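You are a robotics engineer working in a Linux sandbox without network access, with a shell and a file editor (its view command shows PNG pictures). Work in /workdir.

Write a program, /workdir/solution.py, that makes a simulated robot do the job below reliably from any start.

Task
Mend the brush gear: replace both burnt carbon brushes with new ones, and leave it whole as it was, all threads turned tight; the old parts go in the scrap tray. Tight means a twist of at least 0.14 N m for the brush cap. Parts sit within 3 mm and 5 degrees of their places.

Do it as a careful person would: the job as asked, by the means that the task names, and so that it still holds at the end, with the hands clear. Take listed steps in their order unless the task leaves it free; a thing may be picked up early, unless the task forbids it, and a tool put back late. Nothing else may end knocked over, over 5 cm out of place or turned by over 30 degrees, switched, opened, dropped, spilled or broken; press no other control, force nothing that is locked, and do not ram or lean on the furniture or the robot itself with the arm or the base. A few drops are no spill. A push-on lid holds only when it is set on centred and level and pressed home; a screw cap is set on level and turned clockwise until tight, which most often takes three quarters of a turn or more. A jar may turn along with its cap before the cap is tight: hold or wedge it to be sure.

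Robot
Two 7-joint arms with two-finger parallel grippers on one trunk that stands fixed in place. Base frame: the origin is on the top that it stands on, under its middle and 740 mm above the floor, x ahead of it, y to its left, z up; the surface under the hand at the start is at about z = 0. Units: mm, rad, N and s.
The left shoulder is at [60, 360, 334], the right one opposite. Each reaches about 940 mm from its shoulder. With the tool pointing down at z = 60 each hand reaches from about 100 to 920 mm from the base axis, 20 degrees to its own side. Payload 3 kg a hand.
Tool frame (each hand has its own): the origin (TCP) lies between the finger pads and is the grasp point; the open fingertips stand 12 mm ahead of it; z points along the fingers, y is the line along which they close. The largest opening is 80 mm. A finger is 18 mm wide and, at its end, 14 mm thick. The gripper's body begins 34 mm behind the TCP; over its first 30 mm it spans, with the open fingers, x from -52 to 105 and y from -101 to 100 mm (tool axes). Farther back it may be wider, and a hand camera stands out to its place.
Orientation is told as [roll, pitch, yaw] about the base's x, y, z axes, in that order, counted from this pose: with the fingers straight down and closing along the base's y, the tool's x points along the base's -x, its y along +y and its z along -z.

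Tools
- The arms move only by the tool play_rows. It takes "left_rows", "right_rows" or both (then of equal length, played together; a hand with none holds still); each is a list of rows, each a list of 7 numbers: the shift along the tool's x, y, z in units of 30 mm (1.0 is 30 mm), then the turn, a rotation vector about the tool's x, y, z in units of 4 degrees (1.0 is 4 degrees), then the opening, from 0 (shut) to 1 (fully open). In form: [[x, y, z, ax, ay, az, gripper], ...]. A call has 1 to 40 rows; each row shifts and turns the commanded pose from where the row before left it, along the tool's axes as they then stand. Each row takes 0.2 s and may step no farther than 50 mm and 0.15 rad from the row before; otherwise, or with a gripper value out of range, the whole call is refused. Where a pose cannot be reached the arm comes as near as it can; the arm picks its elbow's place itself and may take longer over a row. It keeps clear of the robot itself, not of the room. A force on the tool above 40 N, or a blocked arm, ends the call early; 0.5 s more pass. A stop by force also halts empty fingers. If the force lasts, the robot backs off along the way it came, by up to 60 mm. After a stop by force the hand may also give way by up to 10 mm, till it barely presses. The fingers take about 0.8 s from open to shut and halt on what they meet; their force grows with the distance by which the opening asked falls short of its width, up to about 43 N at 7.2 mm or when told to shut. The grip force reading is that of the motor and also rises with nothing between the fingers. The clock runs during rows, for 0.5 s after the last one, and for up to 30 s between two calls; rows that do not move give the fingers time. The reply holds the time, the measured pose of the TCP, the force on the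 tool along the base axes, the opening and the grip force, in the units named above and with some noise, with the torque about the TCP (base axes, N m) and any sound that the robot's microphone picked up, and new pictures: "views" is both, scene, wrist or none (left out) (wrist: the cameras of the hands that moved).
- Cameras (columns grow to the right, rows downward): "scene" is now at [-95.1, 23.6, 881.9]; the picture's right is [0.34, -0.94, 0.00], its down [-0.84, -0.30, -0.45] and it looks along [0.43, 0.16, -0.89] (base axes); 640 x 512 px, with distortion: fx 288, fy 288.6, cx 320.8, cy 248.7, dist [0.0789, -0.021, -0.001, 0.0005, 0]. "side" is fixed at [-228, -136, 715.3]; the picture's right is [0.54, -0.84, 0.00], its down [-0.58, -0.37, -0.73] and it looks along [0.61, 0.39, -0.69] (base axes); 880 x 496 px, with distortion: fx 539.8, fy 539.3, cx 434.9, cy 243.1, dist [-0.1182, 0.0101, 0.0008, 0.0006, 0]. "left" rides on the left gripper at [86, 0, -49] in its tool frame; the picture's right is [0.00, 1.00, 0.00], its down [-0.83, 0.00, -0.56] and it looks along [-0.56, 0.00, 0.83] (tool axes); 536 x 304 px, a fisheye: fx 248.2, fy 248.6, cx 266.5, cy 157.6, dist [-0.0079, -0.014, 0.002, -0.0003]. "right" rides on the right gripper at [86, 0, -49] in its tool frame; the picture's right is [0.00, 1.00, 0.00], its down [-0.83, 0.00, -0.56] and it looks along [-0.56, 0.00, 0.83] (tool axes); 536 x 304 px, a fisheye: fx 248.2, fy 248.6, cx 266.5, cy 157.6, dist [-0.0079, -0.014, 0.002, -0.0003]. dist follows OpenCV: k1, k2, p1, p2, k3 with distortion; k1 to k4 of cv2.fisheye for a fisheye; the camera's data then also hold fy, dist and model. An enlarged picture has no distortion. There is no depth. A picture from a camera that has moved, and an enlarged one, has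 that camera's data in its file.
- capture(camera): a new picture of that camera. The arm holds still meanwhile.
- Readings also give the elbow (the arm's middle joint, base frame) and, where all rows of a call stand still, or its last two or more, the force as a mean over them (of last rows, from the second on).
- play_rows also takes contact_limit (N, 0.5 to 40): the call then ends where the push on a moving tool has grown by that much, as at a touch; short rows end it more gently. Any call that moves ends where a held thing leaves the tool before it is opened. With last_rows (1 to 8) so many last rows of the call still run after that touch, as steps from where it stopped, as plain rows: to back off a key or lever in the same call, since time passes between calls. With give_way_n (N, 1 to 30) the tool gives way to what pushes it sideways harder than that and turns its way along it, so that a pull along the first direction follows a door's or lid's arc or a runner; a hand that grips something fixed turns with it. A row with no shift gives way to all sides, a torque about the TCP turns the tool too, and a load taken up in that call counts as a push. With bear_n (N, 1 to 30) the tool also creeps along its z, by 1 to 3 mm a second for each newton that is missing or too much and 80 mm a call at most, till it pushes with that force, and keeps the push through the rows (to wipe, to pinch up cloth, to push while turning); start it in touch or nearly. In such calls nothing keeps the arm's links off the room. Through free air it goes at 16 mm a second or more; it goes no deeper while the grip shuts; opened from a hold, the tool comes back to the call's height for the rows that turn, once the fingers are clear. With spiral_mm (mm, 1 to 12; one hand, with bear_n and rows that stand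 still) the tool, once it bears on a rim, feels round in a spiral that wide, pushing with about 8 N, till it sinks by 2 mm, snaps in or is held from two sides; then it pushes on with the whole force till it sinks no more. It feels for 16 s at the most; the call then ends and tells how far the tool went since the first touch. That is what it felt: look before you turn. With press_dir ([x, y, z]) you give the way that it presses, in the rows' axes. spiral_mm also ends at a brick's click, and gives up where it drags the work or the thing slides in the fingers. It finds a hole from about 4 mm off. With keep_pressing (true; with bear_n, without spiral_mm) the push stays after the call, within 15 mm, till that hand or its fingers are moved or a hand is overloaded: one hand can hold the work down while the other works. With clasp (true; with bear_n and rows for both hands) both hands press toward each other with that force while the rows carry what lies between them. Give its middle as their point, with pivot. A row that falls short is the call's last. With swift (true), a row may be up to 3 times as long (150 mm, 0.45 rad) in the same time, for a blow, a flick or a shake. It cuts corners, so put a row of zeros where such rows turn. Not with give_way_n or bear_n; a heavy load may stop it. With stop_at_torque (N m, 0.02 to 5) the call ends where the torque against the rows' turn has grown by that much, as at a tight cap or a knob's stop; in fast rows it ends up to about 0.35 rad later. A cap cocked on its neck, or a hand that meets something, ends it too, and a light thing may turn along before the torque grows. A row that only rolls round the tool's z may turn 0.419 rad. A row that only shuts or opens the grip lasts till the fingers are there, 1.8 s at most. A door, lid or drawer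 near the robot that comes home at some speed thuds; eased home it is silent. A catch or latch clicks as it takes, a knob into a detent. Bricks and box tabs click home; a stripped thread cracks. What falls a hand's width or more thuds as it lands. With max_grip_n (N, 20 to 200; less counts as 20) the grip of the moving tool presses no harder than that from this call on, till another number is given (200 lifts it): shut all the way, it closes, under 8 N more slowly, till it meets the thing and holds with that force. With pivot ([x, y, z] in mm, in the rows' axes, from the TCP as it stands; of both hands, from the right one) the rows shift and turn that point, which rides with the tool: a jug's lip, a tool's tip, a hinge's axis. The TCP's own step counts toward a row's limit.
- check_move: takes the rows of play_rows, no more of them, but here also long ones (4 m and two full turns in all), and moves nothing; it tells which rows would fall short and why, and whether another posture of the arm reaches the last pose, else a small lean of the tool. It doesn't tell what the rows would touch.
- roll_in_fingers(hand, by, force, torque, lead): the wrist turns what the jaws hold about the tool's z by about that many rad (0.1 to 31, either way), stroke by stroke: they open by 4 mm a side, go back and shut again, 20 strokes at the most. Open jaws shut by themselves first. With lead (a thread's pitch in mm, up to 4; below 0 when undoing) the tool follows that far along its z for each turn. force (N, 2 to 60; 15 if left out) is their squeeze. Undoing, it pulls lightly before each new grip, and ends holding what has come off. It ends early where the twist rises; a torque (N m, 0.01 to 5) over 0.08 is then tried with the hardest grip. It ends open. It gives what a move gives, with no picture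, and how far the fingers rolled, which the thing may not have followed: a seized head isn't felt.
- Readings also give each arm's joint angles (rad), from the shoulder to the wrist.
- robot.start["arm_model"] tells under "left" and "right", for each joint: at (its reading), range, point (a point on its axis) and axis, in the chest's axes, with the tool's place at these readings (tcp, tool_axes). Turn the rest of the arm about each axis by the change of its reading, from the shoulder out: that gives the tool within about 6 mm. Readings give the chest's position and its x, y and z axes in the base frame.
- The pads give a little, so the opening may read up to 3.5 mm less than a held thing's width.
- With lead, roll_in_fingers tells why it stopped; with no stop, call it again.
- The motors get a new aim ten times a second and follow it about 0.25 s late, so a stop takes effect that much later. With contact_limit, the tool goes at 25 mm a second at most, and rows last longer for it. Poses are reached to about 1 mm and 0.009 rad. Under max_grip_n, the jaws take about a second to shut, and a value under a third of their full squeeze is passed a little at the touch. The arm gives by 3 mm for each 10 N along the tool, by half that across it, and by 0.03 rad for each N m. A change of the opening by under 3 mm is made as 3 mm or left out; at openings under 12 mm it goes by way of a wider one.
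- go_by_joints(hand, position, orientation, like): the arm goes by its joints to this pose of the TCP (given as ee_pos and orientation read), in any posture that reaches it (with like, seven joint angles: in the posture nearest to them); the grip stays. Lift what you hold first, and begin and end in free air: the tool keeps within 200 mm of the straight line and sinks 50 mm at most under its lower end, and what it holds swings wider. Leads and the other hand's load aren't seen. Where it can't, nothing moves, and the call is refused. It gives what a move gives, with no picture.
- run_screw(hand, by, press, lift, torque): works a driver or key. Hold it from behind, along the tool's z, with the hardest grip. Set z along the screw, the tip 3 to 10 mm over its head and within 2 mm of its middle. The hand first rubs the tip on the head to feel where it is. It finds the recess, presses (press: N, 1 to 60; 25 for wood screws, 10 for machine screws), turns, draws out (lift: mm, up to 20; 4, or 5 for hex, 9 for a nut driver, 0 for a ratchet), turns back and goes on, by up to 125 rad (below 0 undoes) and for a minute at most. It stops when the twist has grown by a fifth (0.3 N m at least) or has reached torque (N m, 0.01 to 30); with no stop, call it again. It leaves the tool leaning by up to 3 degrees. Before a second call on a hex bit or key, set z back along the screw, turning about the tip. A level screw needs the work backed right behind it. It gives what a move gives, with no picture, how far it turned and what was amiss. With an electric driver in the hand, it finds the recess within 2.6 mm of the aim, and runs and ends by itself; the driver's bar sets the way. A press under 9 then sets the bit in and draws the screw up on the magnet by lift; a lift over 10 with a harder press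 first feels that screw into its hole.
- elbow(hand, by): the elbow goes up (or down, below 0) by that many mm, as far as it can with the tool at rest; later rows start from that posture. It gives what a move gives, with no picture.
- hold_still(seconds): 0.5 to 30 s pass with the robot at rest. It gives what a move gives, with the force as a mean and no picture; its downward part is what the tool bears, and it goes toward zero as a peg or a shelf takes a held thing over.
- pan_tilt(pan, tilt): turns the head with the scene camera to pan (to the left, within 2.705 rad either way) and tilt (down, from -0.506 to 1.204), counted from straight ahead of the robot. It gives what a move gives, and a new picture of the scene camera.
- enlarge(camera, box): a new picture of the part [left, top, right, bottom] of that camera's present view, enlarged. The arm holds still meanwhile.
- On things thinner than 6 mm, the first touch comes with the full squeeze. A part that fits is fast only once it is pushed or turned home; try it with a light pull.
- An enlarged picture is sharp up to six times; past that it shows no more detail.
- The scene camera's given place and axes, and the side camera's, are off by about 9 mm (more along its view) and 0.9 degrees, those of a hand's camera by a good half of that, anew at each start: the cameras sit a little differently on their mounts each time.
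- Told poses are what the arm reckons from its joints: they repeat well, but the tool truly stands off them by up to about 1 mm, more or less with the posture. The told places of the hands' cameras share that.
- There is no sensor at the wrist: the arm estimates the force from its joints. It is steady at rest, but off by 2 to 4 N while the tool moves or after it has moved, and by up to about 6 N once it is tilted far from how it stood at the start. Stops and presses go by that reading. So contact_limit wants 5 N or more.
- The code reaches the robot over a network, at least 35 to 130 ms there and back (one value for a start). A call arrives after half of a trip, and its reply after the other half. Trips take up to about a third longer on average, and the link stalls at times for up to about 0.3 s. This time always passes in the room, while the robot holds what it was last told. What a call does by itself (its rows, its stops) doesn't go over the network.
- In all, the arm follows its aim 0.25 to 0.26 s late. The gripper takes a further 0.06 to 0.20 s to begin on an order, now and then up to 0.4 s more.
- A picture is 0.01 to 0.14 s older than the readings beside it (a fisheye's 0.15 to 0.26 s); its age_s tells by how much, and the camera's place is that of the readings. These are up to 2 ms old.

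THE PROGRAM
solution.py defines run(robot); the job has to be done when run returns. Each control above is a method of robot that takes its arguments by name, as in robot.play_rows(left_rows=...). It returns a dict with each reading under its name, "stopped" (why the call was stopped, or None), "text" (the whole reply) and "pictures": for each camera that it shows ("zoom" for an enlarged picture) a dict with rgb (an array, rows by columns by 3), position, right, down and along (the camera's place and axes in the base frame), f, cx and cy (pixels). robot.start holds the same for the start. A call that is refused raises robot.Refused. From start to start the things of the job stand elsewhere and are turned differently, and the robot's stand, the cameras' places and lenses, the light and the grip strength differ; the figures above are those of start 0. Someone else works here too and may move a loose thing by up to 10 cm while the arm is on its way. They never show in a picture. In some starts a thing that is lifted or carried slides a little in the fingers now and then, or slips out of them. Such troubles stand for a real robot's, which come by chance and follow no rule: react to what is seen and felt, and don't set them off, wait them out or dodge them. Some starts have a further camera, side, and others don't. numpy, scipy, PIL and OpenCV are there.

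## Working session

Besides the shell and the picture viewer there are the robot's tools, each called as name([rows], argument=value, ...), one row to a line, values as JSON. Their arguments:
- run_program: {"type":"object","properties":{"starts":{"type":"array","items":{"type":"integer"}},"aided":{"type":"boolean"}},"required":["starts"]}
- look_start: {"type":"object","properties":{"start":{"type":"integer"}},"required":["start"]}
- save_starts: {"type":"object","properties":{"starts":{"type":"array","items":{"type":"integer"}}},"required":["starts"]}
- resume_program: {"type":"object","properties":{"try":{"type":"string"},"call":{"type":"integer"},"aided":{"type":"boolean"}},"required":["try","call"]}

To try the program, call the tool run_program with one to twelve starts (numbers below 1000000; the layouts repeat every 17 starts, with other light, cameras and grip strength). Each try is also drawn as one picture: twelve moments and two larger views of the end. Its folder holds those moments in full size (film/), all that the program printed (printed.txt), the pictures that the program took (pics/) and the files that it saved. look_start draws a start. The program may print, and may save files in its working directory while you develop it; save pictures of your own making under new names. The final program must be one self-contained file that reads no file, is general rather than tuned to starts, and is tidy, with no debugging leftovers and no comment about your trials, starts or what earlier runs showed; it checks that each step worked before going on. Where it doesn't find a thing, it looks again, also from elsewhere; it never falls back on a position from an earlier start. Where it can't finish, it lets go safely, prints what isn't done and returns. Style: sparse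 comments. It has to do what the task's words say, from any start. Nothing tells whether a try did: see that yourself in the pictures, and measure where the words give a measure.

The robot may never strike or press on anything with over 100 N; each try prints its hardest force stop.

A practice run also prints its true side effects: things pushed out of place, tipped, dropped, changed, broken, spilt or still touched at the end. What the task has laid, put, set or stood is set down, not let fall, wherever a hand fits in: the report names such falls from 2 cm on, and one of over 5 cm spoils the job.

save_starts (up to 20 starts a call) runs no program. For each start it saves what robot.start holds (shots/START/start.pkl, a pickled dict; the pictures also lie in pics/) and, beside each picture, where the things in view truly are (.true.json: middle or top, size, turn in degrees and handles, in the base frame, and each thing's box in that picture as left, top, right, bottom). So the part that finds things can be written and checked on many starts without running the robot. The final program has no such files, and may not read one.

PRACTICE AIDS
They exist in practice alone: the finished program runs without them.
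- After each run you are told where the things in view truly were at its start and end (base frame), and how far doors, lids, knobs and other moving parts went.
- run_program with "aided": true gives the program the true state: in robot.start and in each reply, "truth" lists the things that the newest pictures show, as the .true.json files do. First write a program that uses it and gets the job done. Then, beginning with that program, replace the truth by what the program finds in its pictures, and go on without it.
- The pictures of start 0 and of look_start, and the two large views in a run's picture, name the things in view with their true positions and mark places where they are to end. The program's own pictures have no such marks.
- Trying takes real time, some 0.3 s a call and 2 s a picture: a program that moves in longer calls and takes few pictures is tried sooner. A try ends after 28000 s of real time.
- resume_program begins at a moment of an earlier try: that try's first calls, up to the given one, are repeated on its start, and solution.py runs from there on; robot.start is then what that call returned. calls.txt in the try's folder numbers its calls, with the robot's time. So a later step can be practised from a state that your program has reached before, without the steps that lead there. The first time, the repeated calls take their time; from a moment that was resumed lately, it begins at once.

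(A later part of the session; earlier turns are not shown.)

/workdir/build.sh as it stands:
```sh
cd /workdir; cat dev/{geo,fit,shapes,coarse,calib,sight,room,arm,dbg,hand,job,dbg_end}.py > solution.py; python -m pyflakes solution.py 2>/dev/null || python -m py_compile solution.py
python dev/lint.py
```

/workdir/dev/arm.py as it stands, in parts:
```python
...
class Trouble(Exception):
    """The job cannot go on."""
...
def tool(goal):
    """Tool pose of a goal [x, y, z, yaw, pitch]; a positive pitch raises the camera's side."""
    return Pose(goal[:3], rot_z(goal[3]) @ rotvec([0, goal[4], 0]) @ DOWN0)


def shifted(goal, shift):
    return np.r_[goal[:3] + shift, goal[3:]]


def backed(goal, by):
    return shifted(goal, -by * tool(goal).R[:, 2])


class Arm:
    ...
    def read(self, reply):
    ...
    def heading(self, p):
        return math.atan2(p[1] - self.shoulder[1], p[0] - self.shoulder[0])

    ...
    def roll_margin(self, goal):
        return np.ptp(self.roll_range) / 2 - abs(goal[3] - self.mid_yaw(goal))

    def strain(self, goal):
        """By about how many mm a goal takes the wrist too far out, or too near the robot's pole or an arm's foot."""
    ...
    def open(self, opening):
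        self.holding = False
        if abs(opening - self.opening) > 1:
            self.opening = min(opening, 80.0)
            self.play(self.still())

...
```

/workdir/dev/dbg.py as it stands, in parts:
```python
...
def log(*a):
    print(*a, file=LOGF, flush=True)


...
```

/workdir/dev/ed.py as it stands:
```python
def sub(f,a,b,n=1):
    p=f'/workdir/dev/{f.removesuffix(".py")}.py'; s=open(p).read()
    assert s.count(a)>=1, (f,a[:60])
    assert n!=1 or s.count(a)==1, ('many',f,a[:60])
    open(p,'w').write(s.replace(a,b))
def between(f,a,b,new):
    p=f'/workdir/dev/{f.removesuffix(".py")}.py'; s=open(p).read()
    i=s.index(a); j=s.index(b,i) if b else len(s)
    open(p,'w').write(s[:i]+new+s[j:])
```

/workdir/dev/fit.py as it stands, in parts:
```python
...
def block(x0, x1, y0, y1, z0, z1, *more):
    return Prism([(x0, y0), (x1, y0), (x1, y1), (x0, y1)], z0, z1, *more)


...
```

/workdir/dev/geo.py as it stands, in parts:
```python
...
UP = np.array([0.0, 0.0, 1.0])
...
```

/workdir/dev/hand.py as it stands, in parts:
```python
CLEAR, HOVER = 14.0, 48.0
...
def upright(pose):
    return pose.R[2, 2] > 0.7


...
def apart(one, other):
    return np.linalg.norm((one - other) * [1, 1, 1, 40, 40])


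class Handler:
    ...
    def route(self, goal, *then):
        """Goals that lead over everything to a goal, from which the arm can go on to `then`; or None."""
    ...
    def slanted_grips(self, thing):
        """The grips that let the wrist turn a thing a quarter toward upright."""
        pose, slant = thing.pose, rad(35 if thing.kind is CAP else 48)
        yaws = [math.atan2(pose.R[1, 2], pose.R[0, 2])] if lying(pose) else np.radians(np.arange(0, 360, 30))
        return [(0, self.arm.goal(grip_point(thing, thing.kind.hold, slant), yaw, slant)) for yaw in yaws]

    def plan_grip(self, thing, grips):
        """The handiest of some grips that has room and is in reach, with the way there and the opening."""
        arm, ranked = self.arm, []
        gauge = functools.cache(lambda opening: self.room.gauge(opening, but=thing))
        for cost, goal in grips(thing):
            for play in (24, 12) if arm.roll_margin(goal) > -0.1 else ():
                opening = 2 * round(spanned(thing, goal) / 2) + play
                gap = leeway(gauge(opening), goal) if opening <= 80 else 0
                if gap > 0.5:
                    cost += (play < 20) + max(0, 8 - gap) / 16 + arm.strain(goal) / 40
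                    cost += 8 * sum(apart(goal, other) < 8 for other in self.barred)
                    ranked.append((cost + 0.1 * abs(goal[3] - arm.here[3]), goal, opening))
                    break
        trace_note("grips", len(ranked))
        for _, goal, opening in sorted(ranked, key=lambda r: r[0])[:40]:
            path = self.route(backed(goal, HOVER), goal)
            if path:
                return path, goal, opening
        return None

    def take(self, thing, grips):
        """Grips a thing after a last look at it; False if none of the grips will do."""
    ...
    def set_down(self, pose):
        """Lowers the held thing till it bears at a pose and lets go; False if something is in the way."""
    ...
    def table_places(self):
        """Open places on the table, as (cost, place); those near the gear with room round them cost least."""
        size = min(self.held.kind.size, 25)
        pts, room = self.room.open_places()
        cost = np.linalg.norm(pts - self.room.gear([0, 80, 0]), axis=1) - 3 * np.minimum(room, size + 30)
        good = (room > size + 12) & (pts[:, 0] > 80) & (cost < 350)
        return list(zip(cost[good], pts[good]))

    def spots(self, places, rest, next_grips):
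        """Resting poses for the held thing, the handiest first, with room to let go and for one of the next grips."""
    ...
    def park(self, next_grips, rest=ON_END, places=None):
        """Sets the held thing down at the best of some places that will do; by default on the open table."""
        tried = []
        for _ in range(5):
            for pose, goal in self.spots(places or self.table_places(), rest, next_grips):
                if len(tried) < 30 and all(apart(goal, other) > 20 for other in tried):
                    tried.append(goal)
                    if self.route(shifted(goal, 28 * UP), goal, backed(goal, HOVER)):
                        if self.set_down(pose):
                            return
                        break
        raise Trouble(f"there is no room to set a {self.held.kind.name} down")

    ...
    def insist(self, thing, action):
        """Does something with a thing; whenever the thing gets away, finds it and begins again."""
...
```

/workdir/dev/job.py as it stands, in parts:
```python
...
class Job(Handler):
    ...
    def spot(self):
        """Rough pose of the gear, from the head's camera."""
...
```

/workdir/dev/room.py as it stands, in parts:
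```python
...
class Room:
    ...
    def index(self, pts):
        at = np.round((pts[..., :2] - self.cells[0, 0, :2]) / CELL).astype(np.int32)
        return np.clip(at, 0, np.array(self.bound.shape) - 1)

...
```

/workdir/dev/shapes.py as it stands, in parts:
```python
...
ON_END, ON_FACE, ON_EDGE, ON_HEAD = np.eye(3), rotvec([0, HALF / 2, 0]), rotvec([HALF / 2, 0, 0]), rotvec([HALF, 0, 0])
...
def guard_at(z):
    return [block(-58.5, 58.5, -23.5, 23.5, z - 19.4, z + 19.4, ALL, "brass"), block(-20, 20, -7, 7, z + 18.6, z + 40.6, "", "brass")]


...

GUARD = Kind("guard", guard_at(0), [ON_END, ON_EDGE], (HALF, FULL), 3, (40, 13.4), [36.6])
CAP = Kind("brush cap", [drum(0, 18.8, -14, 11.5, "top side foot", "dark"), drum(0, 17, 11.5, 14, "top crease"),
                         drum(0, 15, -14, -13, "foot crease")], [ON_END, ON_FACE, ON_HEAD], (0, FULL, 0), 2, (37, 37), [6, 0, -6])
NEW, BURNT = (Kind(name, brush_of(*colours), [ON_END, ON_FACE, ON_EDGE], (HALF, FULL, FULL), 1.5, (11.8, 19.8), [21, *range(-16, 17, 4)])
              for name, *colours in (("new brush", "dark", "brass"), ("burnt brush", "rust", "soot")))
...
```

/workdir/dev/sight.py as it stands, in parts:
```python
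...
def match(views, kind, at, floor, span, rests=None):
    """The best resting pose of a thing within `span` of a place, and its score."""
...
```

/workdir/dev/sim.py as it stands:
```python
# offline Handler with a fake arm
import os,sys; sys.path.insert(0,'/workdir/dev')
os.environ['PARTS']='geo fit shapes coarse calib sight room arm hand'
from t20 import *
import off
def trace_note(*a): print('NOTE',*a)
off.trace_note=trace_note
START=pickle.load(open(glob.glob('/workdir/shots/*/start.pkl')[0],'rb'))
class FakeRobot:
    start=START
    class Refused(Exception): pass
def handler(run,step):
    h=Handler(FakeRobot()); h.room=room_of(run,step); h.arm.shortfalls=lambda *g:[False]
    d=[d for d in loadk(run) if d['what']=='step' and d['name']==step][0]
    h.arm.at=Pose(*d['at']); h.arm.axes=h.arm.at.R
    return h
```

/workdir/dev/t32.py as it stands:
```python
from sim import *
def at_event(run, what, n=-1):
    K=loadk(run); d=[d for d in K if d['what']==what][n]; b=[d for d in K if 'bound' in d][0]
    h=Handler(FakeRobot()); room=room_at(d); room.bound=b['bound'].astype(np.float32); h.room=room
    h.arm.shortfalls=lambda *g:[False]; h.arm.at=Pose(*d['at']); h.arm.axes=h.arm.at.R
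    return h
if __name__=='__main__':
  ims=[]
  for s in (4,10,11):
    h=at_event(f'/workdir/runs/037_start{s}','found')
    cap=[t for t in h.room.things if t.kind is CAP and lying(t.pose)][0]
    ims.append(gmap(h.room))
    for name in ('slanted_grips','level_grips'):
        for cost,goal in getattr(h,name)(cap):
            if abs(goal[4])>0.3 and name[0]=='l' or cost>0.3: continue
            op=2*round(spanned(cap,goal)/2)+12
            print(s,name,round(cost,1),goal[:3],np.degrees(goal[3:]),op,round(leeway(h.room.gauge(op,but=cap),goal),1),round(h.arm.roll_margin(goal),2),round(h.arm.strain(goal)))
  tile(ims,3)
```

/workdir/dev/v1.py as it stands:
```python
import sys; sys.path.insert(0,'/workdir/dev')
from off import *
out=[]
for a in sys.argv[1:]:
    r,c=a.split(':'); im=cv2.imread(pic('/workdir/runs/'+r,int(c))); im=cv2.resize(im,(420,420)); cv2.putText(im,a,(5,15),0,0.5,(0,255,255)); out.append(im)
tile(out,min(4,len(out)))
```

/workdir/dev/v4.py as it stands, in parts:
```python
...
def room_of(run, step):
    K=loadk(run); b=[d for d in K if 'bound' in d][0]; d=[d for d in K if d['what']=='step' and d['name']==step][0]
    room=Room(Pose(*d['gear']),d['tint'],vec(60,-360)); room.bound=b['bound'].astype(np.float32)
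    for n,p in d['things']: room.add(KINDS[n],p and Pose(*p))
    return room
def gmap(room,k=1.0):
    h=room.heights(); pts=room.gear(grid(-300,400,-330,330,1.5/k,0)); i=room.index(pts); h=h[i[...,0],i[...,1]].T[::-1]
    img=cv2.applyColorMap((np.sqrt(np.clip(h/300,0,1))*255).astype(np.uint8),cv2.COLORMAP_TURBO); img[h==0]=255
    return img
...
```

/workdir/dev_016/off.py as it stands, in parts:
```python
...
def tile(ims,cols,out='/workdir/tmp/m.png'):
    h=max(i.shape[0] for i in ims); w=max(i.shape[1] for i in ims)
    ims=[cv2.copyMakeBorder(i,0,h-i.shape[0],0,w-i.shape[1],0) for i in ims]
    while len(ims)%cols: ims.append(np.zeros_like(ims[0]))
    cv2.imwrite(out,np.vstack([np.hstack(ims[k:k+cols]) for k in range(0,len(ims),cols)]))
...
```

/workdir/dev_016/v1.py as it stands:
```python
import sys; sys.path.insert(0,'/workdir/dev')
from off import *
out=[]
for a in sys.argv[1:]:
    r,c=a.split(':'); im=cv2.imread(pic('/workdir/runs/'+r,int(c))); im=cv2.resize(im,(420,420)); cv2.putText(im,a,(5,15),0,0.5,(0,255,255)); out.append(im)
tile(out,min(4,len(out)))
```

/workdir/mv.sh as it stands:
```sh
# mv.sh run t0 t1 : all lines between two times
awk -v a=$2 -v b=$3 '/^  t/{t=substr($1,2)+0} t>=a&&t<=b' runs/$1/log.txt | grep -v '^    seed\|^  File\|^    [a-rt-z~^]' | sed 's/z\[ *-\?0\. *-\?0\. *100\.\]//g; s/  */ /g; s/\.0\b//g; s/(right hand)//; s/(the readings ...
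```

```bash
cd /workdir; bash mv.sh 039_start11 527 540 200; cd dev; cat > t33.py <<'E'
from t32 import *
ims=[]
for r,st in (('039_start0','screwing on cap 1'),('039_start1','screwing on cap 2'),('039_start13','screwing on cap 2')):
    ims.append(gmap(room_of('/workdir/runs/'+r,st)))
tile(ims,3)
E
python t33.py
```

```text
 t532.9 n17 p[288.9 305.4 57.5] y240 p35 w62 f[-1.2 1. 1.5] e[ 269. -150. 470.] HP 42 N
GLANCE 380 brush cap [302.4 329.6 14. ] yaw5.9 -> [302.9 329.4 14. ] yaw-0.4 0.56 TRUE [304, 328, 14] yaw133 tilt0
 t534 n1 p[294.6 314.3 45.2] y240 p35 w62 f[-0.4 1. 0.7] e[ 272. -143. 455.] HP 42 N
 t536 n7 p[300.2 334. 27.8] y240 p35 w62 f[-0.4 1.9 0.9] e[ 271. -130. 429.] {'cl': 12} the right forearm leant on something, up to 35 N HP 42 N
 t537 n1 p[299.2 335.6 27.7] y240 p35 w56.1 f[-0.6 2.1 0.1] e[ 271. -129. 428.] the right forearm leant on something, up to 38 N HP 42 N
 t537.9 n2 p[291.1 310. 51.9] y240 p35 w56.1 f[-1.2 1.5 1.3] e[ 271. -147. 462.] the right forearm leant on something, up to 31 N HP 42 N
NOTE LOST the fingers cannot get round a brush cap
 t538.9 n1 p[291.2 310.5 52.6] y240 p35 w80 f[-0.8 0.9 1. ] e[ 271. -147. 463.] HP 42 N
LOST brush cap [302.9 329.4 14. ] yaw-0.4 TRUE [304, 328, 14] yaw133 tilt0 
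```

View /workdir/tmp/m.png

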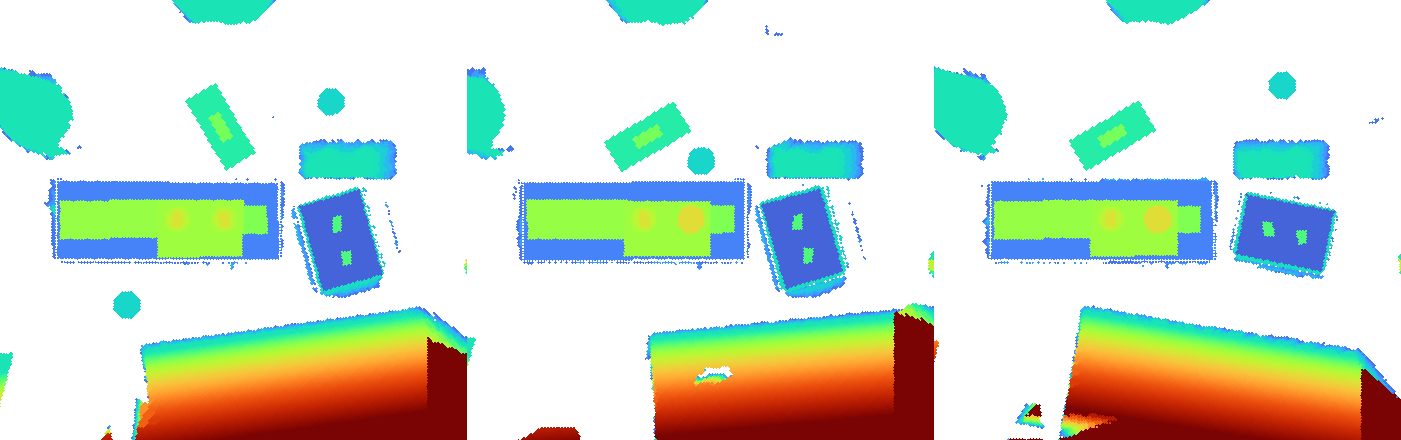

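```bash
cd /workdir; cat > dev/t34.py <<'E'
import re,glob,math,collections
for f in sorted(glob.glob('/workdir/runs/03[5-9]_*/log.txt')):
    seen=[]
    for l in open(f):
        m=re.match(r'  t([\d.]+) n\d+ p\[ *([-\d.]+) +([-\d.]+) +([-\d.]+) *\] y([-\d.]+) p([-\d.]+)',l)
        if m and 'contact_limit' in l:
            t,x,y,z,yaw,p=map(float,m.groups())
            if abs(p)>20:
                h=math.atan2(y+360,x-60); lean=-math.sin(math.radians(p))*math.cos(math.radians(yaw)-h)
                k=(round(x/20),round(y/20),round(p/5),round(yaw/10))
                s=f"({x:.0f},{y:.0f},{z:.0f}) p{p:.0f} in{lean:.2f}"+('!' if 'leant' in l else '')
                if k not in [a for a,b in seen] or 'leant' in l and s not in [b for a,b in seen]: seen.append((k,s))
    if seen: print(f.split('/')[-2],' | '.join(b for a,b in seen[:7]))
E
python dev/t34.py
```

```text
035_start2 (382,425,44) p-25 in0.40 | (298,75,137) p-25 in0.41
036_start12 (153,143,16) p-28 in-0.40 | (166,156,52) p62 in-0.77
036_start14 (270,258,16) p-28 in-0.46 | (298,302,52) p62 in0.84
036_start29 (155,142,16) p-28 in-0.40 | (167,156,53) p62 in-0.77
036_start31 (271,256,16) p-28 in-0.46 | (299,305,72) p63 in0.85! | (407,410,52) p62 in0.86 | (407,410,38) p62 in0.86
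037_start31 (228,218,15) p48 in-0.69 | (206,196,16) p48 in-0.67 | (203,192,56) p-42 in-0.60
037_start46 (155,146,16) p48 in-0.64 | (238,228,56) p-42 in-0.61
038_start1 (215,168,55) p48 in0.21 | (232,202,68) p48 in-0.72
038_start3 (176,149,56) p48 in-0.71 | (137,148,70) p-42 in-0.42
038_start5 (177,147,56) p48 in-0.71 | (250,198,70) p-42 in-0.65
039_start0 (305,331,20) p35 in0.56
039_start1 (286,260,20) p35 in-0.56 | (236,277,39) p-33 in-0.39 | (243,275,18) p35 in-0.42 | (341,366,38) p-33 in0.54
039_start11 (267,238,20) p35 in0.43 | (337,377,37) p-33 in0.53 | (234,225,18) p35 in-0.56 | (286,384,37) p-33 in0.53 | (300,334,27) p35 in0.56! | (300,334,28) p35 in0.56! | (300,334,28) p36 in0.57!
039_start13 (431,430,44) p-25 in0.42 | (266,40,138) p-25 in0.13 | (269,238,21) p35 in-0.56 | (201,242,37) p-33 in-0.37 | (207,246,18) p35 in-0.40 | (250,217,38) p-33 in-0.51 | (304,367,19) p35 in0.11
```

```bash
cd /workdir; bash mv.sh 039_start11 750 764 200; bash mv.sh 039_start11 1000 1020 200; python dev/v1.py 039_start11:$(grep "GLANCE.*guard" runs/039_start11/log.txt | head -1 | awk '{print $2}') 039_start11:$(grep "GRIP.*guard" runs/039_start11/log.txt | head -1 | awk '{print $2}') 039_start0:$(grep "GRIP.*SLID" runs/039_start0/log.txt | head -1 | awk '{print $2}') 039_start1:$(grep "GRIP.*SLID" runs/039_start1/log.txt | head -1 | awk '{print $2}'); grep -h "SLID" runs/039_*/log.txt | sed 's/  */ /g'
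```

```text
 t752.5 n16 p[274. 243.4 87.9] y45 p48 w63.5 f[-0.6 -0.6 -1.1] e[197. -65. 298.] HP 42 N
 t753.5 n2 p[274. 243.3 87.9] y45 p48 w63.5 f[-0.2 -1. -1.4] e[195. -65. 294.] HP 42 N
 t754.6 n2 p[275.2 243.5 87.8] y45 p48 w63.5 f[-0.8 -1.5 -0.6] e[201. -67. 308.] HP 42 N
GLANCE 586 guard [250. 220. 19.4] yaw135 -> [248.8 219.3 19.4] yaw134.7 0.77 TRUE [251, 219, 30] yaw-45 tilt0
 t755.7 n1 p[264.9 237.3 76.3] y44.7 p48 w63.5 f[-0.3 -2. -0.6] e[215. -74. 359.] HP 42 N
 t757.9 n7 p[249.5 220.3 55.5] y44.7 p48 w63.5 f[-0.8 -1.5 -0.8] e[223. -83. 393.] {'cl': 12} HP 42 N
 t759.7 n2 p[249.6 220.4 55.7] y44.7 p48 w43.7 f[-0.8 -0.8 -0.3] e[222. -83. 393.] {'max_grip_n': 200} HP 42 N
 t760.9 n1 p[249.6 220.5 55.6] y44.7 p48 w57.7 f[-0.9 -1. -0.4] e[222. -83. 393.] HP 42 N
 t762.1 n3 p[271. 241.2 82.4] y44.7 p48 w57.7 f[-1.3 -1.7 -1. ] e[212. -71. 345.] HP 42 N
NOTE LOST the fingers have missed a part
 t763 n1 p[271. 241.2 82.8] y44.7 p48 w79.7 f[-0.9 -1.7 -1. ] e[212. -71. 345.] HP 42 N
LOST guard [248.8 219.3 19.4] yaw134.7 TRUE [251, 219, 30] yaw-45 tilt0 
 t1006.5 n24 p[240.2 231.3 103.3] y134.3 p-0 w38.4 f[-1.5 0.7 0.4] e[ 197. -162. 554.] HP 42 N
GLANCE 752 guard [240.4 231.2 19.4] yaw134.3 -> [240.9 230.6 19.4] yaw134.2 0.75 TRUE [242, 230, 30] yaw-46 tilt0
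 t1007.8 n1 p[240.5 230.6 86. ] y134.2 p-0 w38.4 f[-1.1 -1. 1.4] e[ 201. -155. 546.] HP 42 N
 t1009.8 n7 p[240.8 230.2 56.1] y134.2 p-0 w38.4 f[-0.3 -0.2 0.7] e[ 207. -144. 530.] {'cl': 12} HP 42 N
 t1011.1 n2 p[240.8 230.1 56. ] y134.2 p-0 w13.6 f[-0.2 -0.2 0.9] e[ 207. -144. 530.] {'max_grip_n': 200} HP 42 N
 t1012.3 n3 p[241.6 230. 68.4] y134.2 p-0 w13.6 f[-0.2 -0.4 -2.1] e[ 205. -149. 537.] HP 42 N
 t1016.8 n19 p[287.6 64.4 184.2] y45.2 p0.3 w13.6 f[-0.2 -0.1 -0.7] e[ 111. -278. 646.] HP 42 N
GRIP 759 guard [-0.5 -0. 36.6] -> [0. 0. 0.] 0 0.39 0.67 SLID [287.8 64.4 147.6] yaw45.4 z[ -0. 1. 100.] TRUE [287, 63, 154] yaw-135 tilt0
NOTE MISS guard
GRIP 147 new brush [-0.2 -0. 20.9] -> [0. 0. 0.] 0.0 0.40 0.78 SLID [315.3 89.6 135.2] yaw45.3 z[ -0. 0. 100.] TRUE [315.0, 89.0, 131.0] yaw-134.0 tilt0
GRIP 184 new brush [ 5.1 0. 20.5] -> [0. 0. 0.] 0.0 0.46 0.67 SLID [297.8 73.7 134.9] yaw45.2 z[ -0. 0. 100.] TRUE [299.0, 73.0, 133.0] yaw45.0 tilt0
GRIP 759 guard [-0.5 -0. 36.6] -> [0. 0. 0.] 0.0 0.39 0.67 SLID [287.8 64.4 147.6] yaw45.4 z[ -0. 1. 100.] TRUE [287.0, 63.0, 154.0] yaw-135.0 tilt0
```

View /workdir/tmp/m.png

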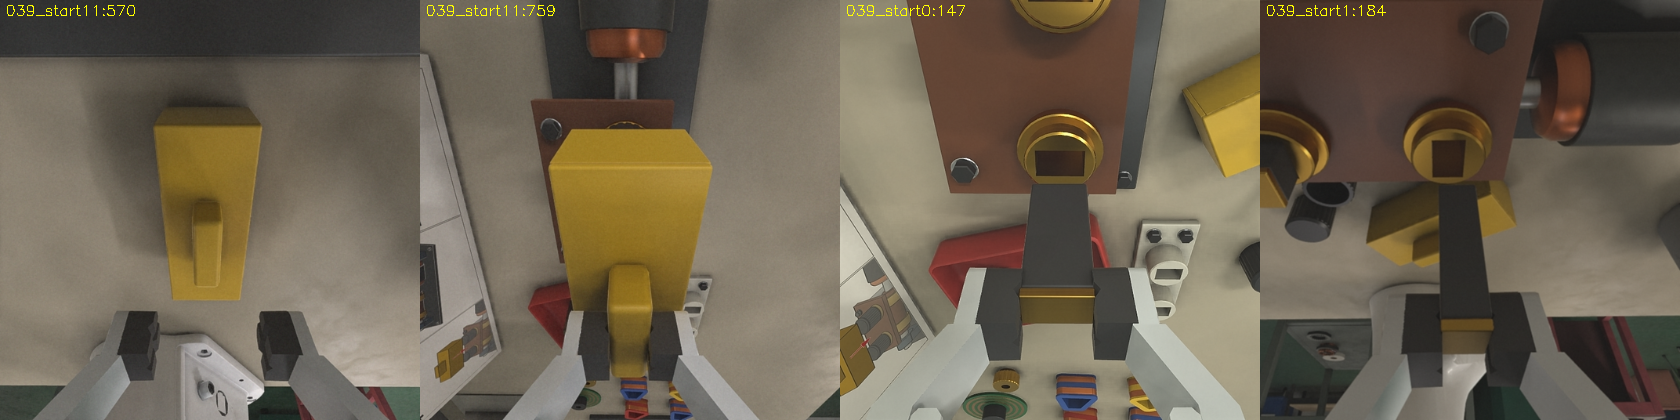

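```bash
cd /workdir/dev; cat > e24.py <<'E'
from ed import *
sub('shapes.py','block(-20, 20, -7, 7,','block(-22, 22, -7, 7,')
sub('shapes.py','(40, 13.4)','(43.7, 13.4)')
sub('hand.py','''        """The grips that let the wrist turn a thing a quarter toward upright."""''','''        """The grips that let the wrist turn a thing a quarter toward upright; it must not lean toward the shoulder."""''')
sub('hand.py','''yaw, slant)) for yaw in yaws]''','''yaw, slant))
                for yaw in yaws if math.cos(yaw - self.arm.heading(pose.p)) > -0.5]''')
sub('hand.py','''            for play in (24, 12) if arm.roll_margin(goal) > -0.1 else ():''','''            failures = sum(apart(goal, other) < 8 for other in self.barred)
            for play in (24, 12) if arm.roll_margin(goal) > -0.1 and failures < 2 else ():''')
sub('hand.py','''                    cost += (play < 20) + max(0, 8 - gap) / 16 + arm.strain(goal) / 40
                    cost += 8 * sum(apart(goal, other) < 8 for other in self.barred)
''','''                    cost += (play < 20) + max(0, 8 - gap) / 16 + arm.strain(goal) / 40 + 8 * failures
''')
between('hand.py','        tried = []\n        for _ in range(5):','        raise Trouble(f"there is no room','''        for wish in (next_grips, None):
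            tried = []
            for pose, goal in self.spots(places or self.table_places(), rest, wish):
                if all(apart(goal, other) > 20 for other in tried):
                    tried.append(goal)
                    if self.route(shifted(goal, 28 * UP), goal, backed(goal, HOVER)) and self.set_down(pose):
                        return
                    if len(tried) > 30:
                        break
''')
E
sed -n '/def spots/,/def as_held/p' hand.py
```

```text
    def spots(self, places, rest, next_grips):
        """Resting poses for the held thing, the handiest first, with room to let go and for one of the next grips."""
        arm, kind, here = self.arm, self.held.kind, self.arm.here
        gap, room_for = self.room.gauge(arm.width + 24, margin=3), self.room.gauge(0, self.load, margin=9)
        next_gap = self.room.gauge(max(kind.widths) + 24, margin=6)
        yaws = here[3] + np.radians(np.arange(0, 360, 30)) - self.goal_for(kind.resting(0, 0, 0, 0, rest))[3]
        options = [(cost + 10 * arm.strain(goal) + 8 * abs(goal[3] - here[3]), pose, goal) for cost, at in places
                   for pose in (kind.resting(*at, yaw, rest) for yaw in yaws) for goal in [self.goal_for(pose)]]
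        for _, pose, goal in sorted(options, key=lambda option: option[0]):
            if arm.roll_margin(goal) > 0.1 and gap(goal) > -1.5 and room_for(goal) > -3:
                if next_grips is None or any(arm.strain(grip) < 20 and leeway(next_gap, grip) > 0.5
                                             for _, grip in next_grips(Thing(kind, pose))):
                    yield pose, goal

    def park(self, next_grips, rest=ON_END, places=None):
        """Sets the held thing down at the best of some places that will do; by default on the open table."""
        tried = []
        for _ in range(5):
            for pose, goal in self.spots(places or self.table_places(), rest, next_grips):
                if len(tried) < 30 and all(apart(goal, other) > 20 for other in tried):
                    tried.append(goal)
                    if self.route(shifted(goal, 28 * UP), goal, backed(goal, HOVER)):
                        if self.set_down(pose):
                            return
                        break
        raise Trouble(f"there is no room to set a {self.held.kind.name} down")

    def as_held(self):
```

```bash
cd /workdir/dev; python - <<'E'
s=open('e24.py').read()
i=s.index("between('hand.py','        tried = []")
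s=s[:i]+"""between('hand.py','        tried = []\\n        for _ in range(5):','        raise Trouble(f"there is no room','''        tried = []
        for wish in [next_grips] * 3 + [None] * 2:
            fresh = (spot for spot in self.spots(places or self.table_places(), rest, wish)
                     if all(apart(spot[1], other) > 20 for other in tried))
            for pose, goal in itertools.islice(fresh, 12):
                tried.append(goal)
                if self.route(shifted(goal, 28 * UP), goal, backed(goal, HOVER)):
                    if self.set_down(pose):
                        return
                    break
''')
sub('geo.py','import functools\\n','import functools\\nimport itertools\\n')
sub('hand.py','    def turn_up(self, thing):','''    def make_room(self, thing):
        \"\"\"Moves the nearest other part away from a thing; False if none stands near it.\"\"\"
        def distance(at, size):
            return math.dist(at[:2], thing.pose.p[:2]) - size

        def move():
            if upright(other.pose) and self.take(other, self.level_grips):
                self.park(self.square_grips, ON_END,
                          [(cost, at) for cost, at in self.table_places() if distance(at, other.kind.size) > 120])

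        near = [t for t in self.room.things if t is not thing and t.kind in (GUARD, CAP, NEW) and t.pose and not t.seated
                and distance(t.pose.p, t.kind.size) < 100]
        for other in sorted(near, key=lambda t: distance(t.pose.p, t.kind.size))[:1]:
            self.insist(other, move)
        return bool(near)

    def pick_up(self, thing):
        \"\"\"Takes a thing from above, if need be after making room round it.\"\"\"
        for _ in range(3):
            if self.take(thing, self.level_grips):
                return True
            if not self.make_room(thing):
                break
        return False

    def turn_up(self, thing):''')
sub('hand.py','        elif self.take(thing, self.level_grips):','        elif self.pick_up(thing):')
sub('hand.py','if not (self.take(thing, self.level_grips) if upright','if not (self.pick_up(thing) if upright')
sub('job.py','or not self.take(brush, self.level_grips):','or not self.pick_up(brush):')
sub('arm.py','''        \"\"\"By about how many mm a goal takes the wrist too far out, or too near the robot's pole or an arm's foot.\"\"\"''','''        \"\"\"By about how many mm a goal takes the wrist too far out, too straight, or too near the robot's pole or an arm's foot.\"\"\"''')
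sub('arm.py','''50 - 100 * self.roll_margin(goal))''','''50 - 100 * self.roll_margin(goal),
                   400 * (tool(goal).R[:2, 2] @ way / far - 0.45))''')
sub('dbg.py',", 'putting the guard back': job.guard}","}")
"""
open('e24.py','w').write(s)
E
python e24.py; cd ..; bash build.sh
```

```text
attr? 1056 job __dict__
unused: ['TRUTH', 'VERBOSE']
```

run_program(starts=[0,1,11,13,3,16], aided=true)

```text
start 0: the program ran to its end; ended at 685 s after 321 calls; force stops 0; side effects: none; picture: runs/040_start0/film.png
truly, at the start (base frame, mm): new carbon brush middle [179.0, 134.0, 23.0], turned -106.0 degrees; new carbon brush middle [239.0, 246.0, 23.0], turned 113.0 degrees; brush guard middle [290.0, 64.0, 104.0], turned -135.0 degrees; scrap top [456.0, 192.0, 4.0], turned 151.0 degrees; leaflet middle [568.0, -24.0, 133.0], turned -127.0 degrees; yellow coil middle [523.0, 460.0, 12.0], turned -116.0 degrees; blue coil middle [590.0, 392.0, 12.0], turned -139.0 degrees; blue coil middle [590.0, 534.0, 12.0], turned -150.0 degrees; hand nut middle [633.0, 315.0, 8.0], turned -135.0 degrees; scrap tray middle [456.0, 192.0, 15.0], turned 151.0 degrees; red coil middle [654.0, 463.0, 12.0], turned -155.0 degrees; connection board middle [721.0, 368.0, 9.0], turned -135.0 degrees
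truly, at the end (base frame, mm): new carbon brush middle [178.0, 130.0, 6.0], turned -6.0 degrees; new carbon brush middle [246.0, 275.0, 6.0], turned -27.0 degrees; brush cap middle [287.0, 202.0, 14.0], turned 135.0 degrees; brush cap middle [307.0, 345.0, 14.0], turned -135.0 degrees; brush guard middle [208.0, 264.0, 30.0], turned -171.0 degrees; burnt carbon brush middle [483.0, 180.0, 27.0], turned -135.0 degrees; burnt carbon brush middle [435.0, 206.0, 27.0], turned -135.0 degrees; scrap top [456.0, 192.0, 4.0], turned 151.0 degrees; scrap tray middle [456.0, 192.0, 15.0], turned 151.0 degrees; leaflet middle [568.0, -24.0, 133.0], turned -127.0 degrees
LOST a part has slipped from the fingers
lost guard [217.6 178.3 141.2] yaw-12.4 z[  0.   1. 100.] 63.9
found guard [206.1 275.2  19.4] yaw9.2 z[  0.   0. 100.] 163.1
LOST a new brush is not in its place
lost new brush [180.  134.3  23. ] yaw73.5 z[  0.   0. 100.] 336.8
found new brush [165.3 101.    6. ] yaw-15.0 z[-66. -75.   0.] 352.3
LOST a part has slipped from the fingers
lost new brush [178.1 129.7 104.2] yaw-116.4 z[-21. -98.  -0.] 383.4
found new brush [182.  132.6   6. ] yaw20.4 z[-11. -99.   0.] 398.7
Stopped: a new brush cannot be taken squarely. Not done: fitting new brush 1, fitting new brush 2, screwing on cap 1, screwing on cap 2, putting the guard back, taking the hand away.

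start 1: the program ran to its end; ended at 571 s after 388 calls; force stops 0; side effects: none; picture: runs/040_start1/film.png
truly, at the start (base frame, mm): new carbon brush middle [231.0, 426.0, 23.0], turned 59.0 degrees; new carbon brush middle [340.0, 293.0, 23.0], turned 44.0 degrees; brush guard middle [325.0, 99.0, 104.0], turned -135.0 degrees; scrap top [487.0, 224.0, 4.0], turned -30.0 degrees; leaflet middle [639.0, 59.0, 133.0], turned -130.0 degrees; yellow coil middle [559.0, 495.0, 12.0], turned -116.0 degrees; blue coil middle [626.0, 569.0, 12.0], turned -150.0 degrees; scrap tray middle [487.0, 224.0, 15.0], turned -30.0 degrees; blue coil middle [626.0, 428.0, 12.0], turned -139.0 degrees; red coil middle [689.0, 499.0, 12.0], turned -155.0 degrees
truly, at the end (base frame, mm): new carbon brush middle [301.0, 75.0, 81.0], turned 45.0 degrees; new carbon brush middle [350.0, 124.0, 81.0], turned 45.0 degrees; brush cap middle [350.0, 124.0, 94.0], turned 68.0 degrees; brush cap middle [356.0, -108.0, 19.0], turned 90.0 degrees; brush guard middle [216.0, 167.0, 30.0], turned -105.0 degrees; burnt carbon brush middle [513.0, 211.0, 27.0], turned -135.0 degrees; burnt carbon brush middle [464.0, 238.0, 27.0], turned -135.0 degrees; scrap top [487.0, 224.0, 4.0], turned -30.0 degrees; leaflet middle [639.0, 59.0, 133.0], turned -130.0 degrees; scrap tray middle [487.0, 224.0, 15.0], turned -30.0 degrees
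slid new brush 277.9
MISS new brush
test tipped screwing on cap 1 [ 394.  -104.    22.7] yaw150.0 z[-80.  46.  37.]
LOST a brush cap is not in its place
lost brush cap [304. 346.  14.] yaw-28.7 z[  0.   0. 100.] 487.7
found brush cap [302.2 272.6  14. ] yaw-1.9 z[  0.   0. 100.] 498.6
ValueError: min() iterable argument is empty

start 11: the program ran to its end; ended at 1047 s after 720 calls; force stops 1, the hardest at 40 N; side effects: none; picture: runs/040_start11/film.png
truly, at the start (base frame, mm): new carbon brush middle [232.0, 167.0, 23.0], turned 140.0 degrees; new carbon brush middle [460.0, 364.0, 23.0], turned -171.0 degrees; brush guard middle [290.0, 64.0, 104.0], turned -135.0 degrees; scrap top [492.0, 188.0, 4.0], turned -117.0 degrees; leaflet middle [561.0, -50.0, 133.0], turned -142.0 degrees; yellow coil middle [523.0, 460.0, 12.0], turned -116.0 degrees; blue coil middle [590.0, 392.0, 12.0], turned -139.0 degrees; scrap tray middle [492.0, 188.0, 15.0], turned -117.0 degrees; blue coil middle [590.0, 534.0, 12.0], turned -150.0 degrees; hand nut middle [633.0, 315.0, 8.0], turned -135.0 degrees; red coil middle [654.0, 463.0, 12.0], turned -155.0 degrees
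truly, at the end (base frame, mm): new carbon brush middle [265.0, 39.0, 81.0], turned -135.0 degrees; new carbon brush middle [315.0, 88.0, 81.0], turned -135.0 degrees; brush guard middle [290.0, 64.0, 104.0], turned -135.0 degrees; burnt carbon brush middle [482.0, 164.0, 27.0], turned -135.0 degrees; burnt carbon brush middle [506.0, 211.0, 27.0], turned -135.0 degrees; scrap top [492.0, 188.0, 4.0], turned -117.0 degrees; leaflet middle [561.0, -50.0, 133.0], turned -142.0 degrees; scrap tray middle [492.0, 188.0, 15.0], turned -117.0 degrees
test tipped screwing on cap 1 [250.  292.   22.7] yaw120.0 z[80. 46. 37.]
test tipped screwing on cap 2 [304.  364.   18.8] yaw134.0 z[-87.  49.   0.]
slid guard 1012.9
MISS guard
end 1046.9

start 13: the program ran to its end; ended at 912 s after 575 calls; force stops 1, the hardest at 40 N; side effects: none; picture: runs/040_start13/film.png
truly, at the start (base frame, mm): new carbon brush middle [327.0, 311.0, 23.0], turned 62.0 degrees; new carbon brush middle [430.0, 430.0, 23.0], turned 156.0 degrees; brush guard middle [290.0, 64.0, 104.0], turned -135.0 degrees; scrap top [462.0, 209.0, 4.0], turned -146.0 degrees; leaflet middle [558.0, -40.0, 133.0], turned -144.0 degrees; yellow coil middle [523.0, 460.0, 12.0], turned -116.0 degrees; scrap tray middle [462.0, 209.0, 15.0], turned -146.0 degrees; blue coil middle [590.0, 534.0, 12.0], turned -150.0 degrees; blue coil middle [590.0, 392.0, 12.0], turned -139.0 degrees; red coil middle [654.0, 463.0, 12.0], turned -155.0 degrees
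truly, at the end (base frame, mm): new carbon brush middle [315.0, 88.0, 81.0], turned 45.0 degrees; new carbon brush middle [265.0, 39.0, 81.0], turned -135.0 degrees; brush guard middle [290.0, 64.0, 104.0], turned -135.0 degrees; burnt carbon brush middle [442.0, 197.0, 27.0], turned -135.0 degrees; burnt carbon brush middle [486.0, 224.0, 27.0], turned -135.0 degrees; scrap top [462.0, 209.0, 4.0], turned -146.0 degrees; leaflet middle [558.0, -40.0, 133.0], turned -144.0 degrees; scrap tray middle [462.0, 209.0, 15.0], turned -146.0 degrees
test tipped screwing on cap 1 [196.  238.   22.7] yaw120.0 z[80. 46. 37.]
LOST the fingers have missed a part
lost brush cap [269.9 226.2  18.8] yaw177.8 z[48. 88.  0.] 496.1
found brush cap [256.9 213.9  14. ] yaw-179.0 z[  0.   0. 100.] 511.1
test tipped screwing on cap 2 [304.  364.   18.8] yaw-108.9 z[-91.  41.   0.]
end 912.2

start 3: the program ran to its end; ended at 849 s after 609 calls; force stops 1, the hardest at 51 N; side effects: none; picture: runs/040_start3/film.png
truly, at the start (base frame, mm): new carbon brush middle [94.0, 56.0, 23.0], turned -133.0 degrees; new carbon brush middle [189.0, 81.0, 23.0], turned 163.0 degrees; brush guard middle [219.0, -7.0, 104.0], turned -135.0 degrees; scrap top [369.0, 123.0, 4.0], turned 135.0 degrees; leaflet middle [510.0, -24.0, 133.0], turned -135.0 degrees; blue coil middle [520.0, 322.0, 12.0], turned -139.0 degrees; hand nut middle [562.0, 244.0, 8.0], turned -135.0 degrees; red coil middle [583.0, 392.0, 12.0], turned -155.0 degrees; connection board middle [651.0, 297.0, 9.0], turned -135.0 degrees; yellow coil middle [453.0, 389.0, 12.0], turned -116.0 degrees; blue coil middle [520.0, 463.0, 12.0], turned -150.0 degrees; scrap tray middle [369.0, 123.0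, 15.0], turned 135.0 degrees
truly, at the end (base frame, mm): new carbon brush middle [194.0, -32.0, 81.0], turned 45.0 degrees; new carbon brush middle [244.0, 18.0, 81.0], turned -135.0 degrees; brush guard middle [219.0, -7.0, 104.0], turned -135.0 degrees; burnt carbon brush middle [388.0, 106.0, 27.0], turned -135.0 degrees; burnt carbon brush middle [351.0, 143.0, 27.0], turned -135.0 degrees; scrap top [369.0, 123.0, 4.0], turned 135.0 degrees; scrap tray middle [369.0, 123.0, 15.0], turned 135.0 degrees; leaflet middle [510.0, -24.0, 133.0], turned -135.0 degrees
CLINGS
test tipped screwing on cap 1 [196.  238.   22.7] yaw-150.0 z[80. 46. 37.]
LOST the fingers have missed a part
lost brush cap [198.7 244.   18.8] yaw-150.0 z[-87. -50.   0.] 481.7
found brush cap [183.5 237.3  18.8] yaw31.0 z[86. 52.  0.] 497.2
LOST the fingers have missed a part
lost brush cap [183.9 236.6  18.8] yaw-148.2 z[-85. -53.   0.] 515.4
found brush cap [150.6 223.6  14. ] yaw174.0 z[  0.   0. 100.] 531.2
test tipped screwing on cap 2 [304. 346.  14.] yaw-173.9 z[   0.   -0. -100.]
LOST the fingers have missed a part
lost brush cap [219.8 271.1  18.8] yaw-150.2 z[-87. -50.   0.] 619.9
found brush cap [272.8 292.4  14. ] yaw-176.3 z[  0.   0. 100.] 627.6
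end 849.0

start 16: the program ran to its end; ended at 1000 s after 646 calls; force stops 1, the hardest at 40 N; side effects: none; picture: runs/040_start16/film.png
truly, at the start (base frame, mm): new carbon brush middle [154.0, 131.0, 23.0], turned -133.0 degrees; new carbon brush middle [326.0, -24.0, 23.0], turned 0.0 degrees; brush guard middle [290.0, 64.0, 104.0], turned -135.0 degrees; scrap top [487.0, 162.0, 4.0], turned -129.0 degrees; leaflet middle [539.0, -44.0, 133.0], turned -135.0 degrees; yellow coil middle [523.0, 460.0, 12.0], turned -116.0 degrees; blue coil middle [590.0, 392.0, 12.0], turned -139.0 degrees; hand nut middle [633.0, 315.0, 8.0], turned -135.0 degrees; blue coil middle [590.0, 534.0, 12.0], turned -150.0 degrees; red coil middle [654.0, 463.0, 12.0], turned -155.0 degrees; scrap tray middle [487.0, 162.0, 15.0], turned -129.0 degrees; connection board middle [721.0, 368.0, 9.0], turned -135.0 degrees
truly, at the end (base frame, mm): new carbon brush middle [265.0, 39.0, 81.0], turned -135.0 degrees; new carbon brush middle [315.0, 88.0, 81.0], turned 45.0 degrees; brush guard middle [290.0, 64.0, 104.0], turned -135.0 degrees; burnt carbon brush middle [472.0, 141.0, 27.0], turned -135.0 degrees; burnt carbon brush middle [506.0, 181.0, 27.0], turned -135.0 degrees; scrap top [487.0, 162.0, 4.0], turned -129.0 degrees; leaflet middle [539.0, -44.0, 133.0], turned -135.0 degrees; scrap tray middle [487.0, 162.0, 15.0], turned -129.0 degrees
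test tipped screwing on cap 1 [214.  328.   22.7] yaw-180.0 z[93. -0. 37.]
test tipped screwing on cap 2 [304.  364.   18.8] yaw66.5 z[-87.  50.   0.]
end 1000.1
```

```bash
cd /workdir; f() { grep -v '^    [a-rt-z~^]\|^  File' | sed 's/z\[ *-\?0\. *-\?0\. *100\.\]//g; s/  */ /g; s/\.0\b//g; s/no clear posture.*//' | cut -c1-${1:-160}; }; bash mv.sh 040_start0 55 165 150 | grep -v short | head -40; grep -c "seed guard" runs/040_start0/log.txt; grep "seed guard" runs/040_start0/log.txt | awk '{printf "%s ", $3}'; echo;  sed -n '/STEP fitting new brush 1/,$p' runs/040_start0/log.txt | f | grep -v "^ t\|short" | head -44
```

```text
 t55.7 n2 p[290.5 64.9 129.1] y45.3 p-0 w13.4 f[1.3 3.8 0.7] e[ 129. -243. 631.] {'max_grip_n': 200}
 t59.5 n8 p[290.4 64.3 175. ] y45.3 p-0 w13.4 f[ 0.7 1.3 -2.7] e[ 111. -271. 644.] heard: pop
 t62.3 n15 p[217.5 178.6 176.9] y-12.4 p-0 w0 f[-1. -0.4 0.5] e[ 113. -209. 619.] stopped in row 10 : the held thing left the tool
NOTE LOST a part has slipped from the fingers
 t63.9 n1 p[217.4 178.7 176.9] y-12.4 p-0 w80 f[-0.7 0.2 0.4] e[ 113. -209. 619.] 
LOST guard [217.6 178.3 141.2] yaw-12.4 z[ 0. 1. 100.] TRUE [290, 64, 104] yaw-135 tilt0 
 t68.2 n17 p[204. 130.2 250. ] y73.7 p0 w80 f[ 1. 2.5 -0.3] e[ 83. -282. 650.] 
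 t72.4 n16 p[247. 138.1 250.2] y173.7 p0 w80 f[-0.6 2. -0.2] e[ 99. -268. 645.] 
 t78.6 n26 p[171. 160.9 249.8] y-6.3 p-0 w80 f[-0.2 0.6 0.5] e[ 85. -263. 645.] 
NOTE on seat 0.000168785305684877 5
 t102.5 n14 p[202.9 225.2 207.1] y76.8 p-0 w80 f[0.4 1.4 0.3] e[ 132. -198. 608.] 
GLANCE 51 guard [209.8 279.4 23.5] yaw9.4 z[ 16. -99. 0.] -> [205.9 275.2 19.4] yaw9.2 0.35 TRUE [208, 264, 30] yaw-171 tilt158
 t106.7 n13 p[249.4 249.3 206.7] y156.8 p0 w80 f[ 0.3 1.7 -0.1] e[ 172. -184. 586.] 
GLANCE 54 guard [209.8 279.4 23.5] yaw9.4 z[ 16. -99. 0.] -> [201.3 280.7 23.5] yaw9.1 z[ 16. -99. 0.] 0.33 TRUE [208, 264, 30] yaw-171 tilt158
 t114.6 n29 p[290.8 64.9 229.7] y-34.7 p-0 w80 f[-0.5 1.3 -2.8] e[ 89. -299. 653.] 
 t123.1 n37 p[290.6 64.4 229.4] y230.3 p0 w80 f[ 1.2 2. -1.5] e[ 90. -299. 653.] 
 t126.5 n12 p[388.9 291.2 289.8] y215.3 p0 w80 f[-2. 1.1 0.1] e[ 182. -140. 542.] 
 t130.9 n17 p[276. 263.3 290.1] y105.3 p-0 w80 f[ 0.8 2.5 -0.3] e[ 113. -175. 598.] 
 t134.8 n14 p[289.1 64.2 340.1] y45.3 p-0 w80 f[0.4 2.8 0.8] e[ 83. -352. 660.] 
 t138.8 n15 p[461.5 -48.3 340.5] y135.3 p0 w80 f[1.2 2.8 1.3] e[ 110. -353. 657.] 
NOTE on seat 0.00033282267096573407 5
 t163.1 n14 p[200.3 226.8 206.4] y77.1 p-0 w80 f[ 0.4 1.4 -1.5] e[ 82. -185. 609.] 
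GLANCE 79 guard [206.1 279.3 23.5] yaw9.1 z[ 16. -99. 0.] -> [206.1 275.2 19.4] yaw9.2 0.36 TRUE [208, 264, 30] yaw-171 tilt158
FOUND guard [206.1 275.2 19.4] yaw9.2 TRUE [208, 264, 30] yaw-171 tilt158 
STEP unscrewing cap 1 163.1 call 79
19
0@210,272:0.74>0.30 0@162,260:0.37>0.20 0@258,284:0.36>0.20 0@246,236:0.20>0.15 0@198,224:0.16>0.04 1@210,272:0.54>0.39 1@162,284:0.33>0.25 1@258,284:0.32>0.25 1@174,236:0.21>0.23 0@206,269:0.80>0.32 0@254,281:0.43>0.21 0@158,257:0.37>0.17 0@242,233:0.20>0.13 0@170,305:0.18>0.25 1@206,269:0.58>0.45 1@512,449:0.51>0.22 1@248,299:0.34>0.34 1@158,281:0.34>0.24 1@548,485:0.27>0.24 
STEP fitting new brush 1 330.6 call 173
NOTE grips 91
GLANCE 176 new brush [180. 134.3 23. ] yaw73.5 -> [172. 121.6 6. ] yaw-66 z[ 41. -91. 0.] 0.03 TRUE [164, 100, 6] yaw-121 tilt90
NOTE LOST a new brush is not in its place
LOST new brush [180. 134.3 23. ] yaw73.5 TRUE [164, 100, 6] yaw-121 tilt90 
NOTE on seat 0.1922516577540651 0
 seed new brush 0@208,237:0.21>0.07
 seed new brush 0@244,57:0.17>0.22
 seed new brush 1@169,102:0.79>0.69
FOUND new brush [165.3 101. 6. ] yaw-15 z[-66. -75. 0.] TRUE [164, 100, 6] yaw-121 tilt90 
NOTE grips 0
NOTE grips 148
GLANCE 189 new brush [165.3 101. 6. ] yaw-15 z[-66. -75. 0.] -> [164.6 101.4 6. ] yaw-131.8 z[-67. -75. 0.] 0.61 TRUE [164, 100, 6] yaw-121 tilt90
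NOTE LOST a part has slipped from the fingers
LOST new brush [178.1 129.7 104.2] yaw-116.4 z[-21. -98. -0.] TRUE [164, 100, 6] yaw-121 tilt90 
NOTE on seat 0.14966193030238062 0
 seed new brush 0@212,239:0.21>0.07
 seed new brush 0@194,236:0.18>0.06
 seed new brush 0@242,56:0.16>0.23
 seed new brush 0@263,257:0.15>0.11
 seed new brush 1@185,134:0.78>0.73
FOUND new brush [182. 132.6 6. ] yaw20.4 z[-11. -99. 0.] TRUE [181, 131, 6] yaw-142 tilt90 
NOTE grips 0
NOTE grips 207
GLANCE 210 new brush [182. 132.6 6. ] yaw20.4 z[-11. -99. 0.] -> [181.1 132.6 6. ] yaw-97 z[-12. -99. 0.] 0.70 TRUE [181, 131, 6] yaw-142 tilt90
NOTE grips 0
NOTE grips 214
GLANCE 224 new brush [178. 130. 6.] yaw0 z[-12. -99. -0.] -> [179.1 131.2 6. ] yaw-96.4 z[-11. -99. 0.] 0.63 TRUE [178, 130, 6] yaw-97 tilt90
NOTE grips 0
NOTE grips 218
GLANCE 238 new brush [178. 130. 6.] yaw-25.8 z[-11. -99. -0.] -> [178.3 130.8 6. ] yaw-96.1 z[-11. -99. 0.] 0.58 TRUE [177, 129, 6] yaw-96 tilt90
NOTE grips 0
NOTE grips 221
GLANCE 252 new brush [178. 130. 6.] yaw19.9 z[-11. -99. 0.] -> [177.9 131.4 6. ] yaw-96 z[-10. -99. 0.] 0.64 TRUE [177, 130, 6] yaw-96 tilt90
NOTE grips 0
NOTE grips 222
GLANCE 266 new brush [178. 130. 6.] yaw22.4 z[-10. -99. -0.] -> [177.9 131.2 6. ] yaw-95.9 z[-10. -99. 0.] 0.62 TRUE [177, 130, 6] yaw-96 tilt90
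NOTE grips 0
NOTE grips 319
GLANCE 280 new brush [178. 148. 6.] yaw112.5 z[100. -10. 0.] -> [178.3 148.6 6. ] yaw-6.2 z[ 99. -11. 0.] 0.60 TRUE [178, 147, 6] yaw-6 tilt90
NOTE grips 0
NOTE grips 283
GLANCE 294 new brush [178. 130. 6.] yaw-175.6 z[ 99. -11. 0.] -> [178. 130.8 6. ] yaw-5.5 z[100. -10. 0.] 0.59 TRUE [178, 130, 6] yaw-6 tilt90
NOTE grips 0
```

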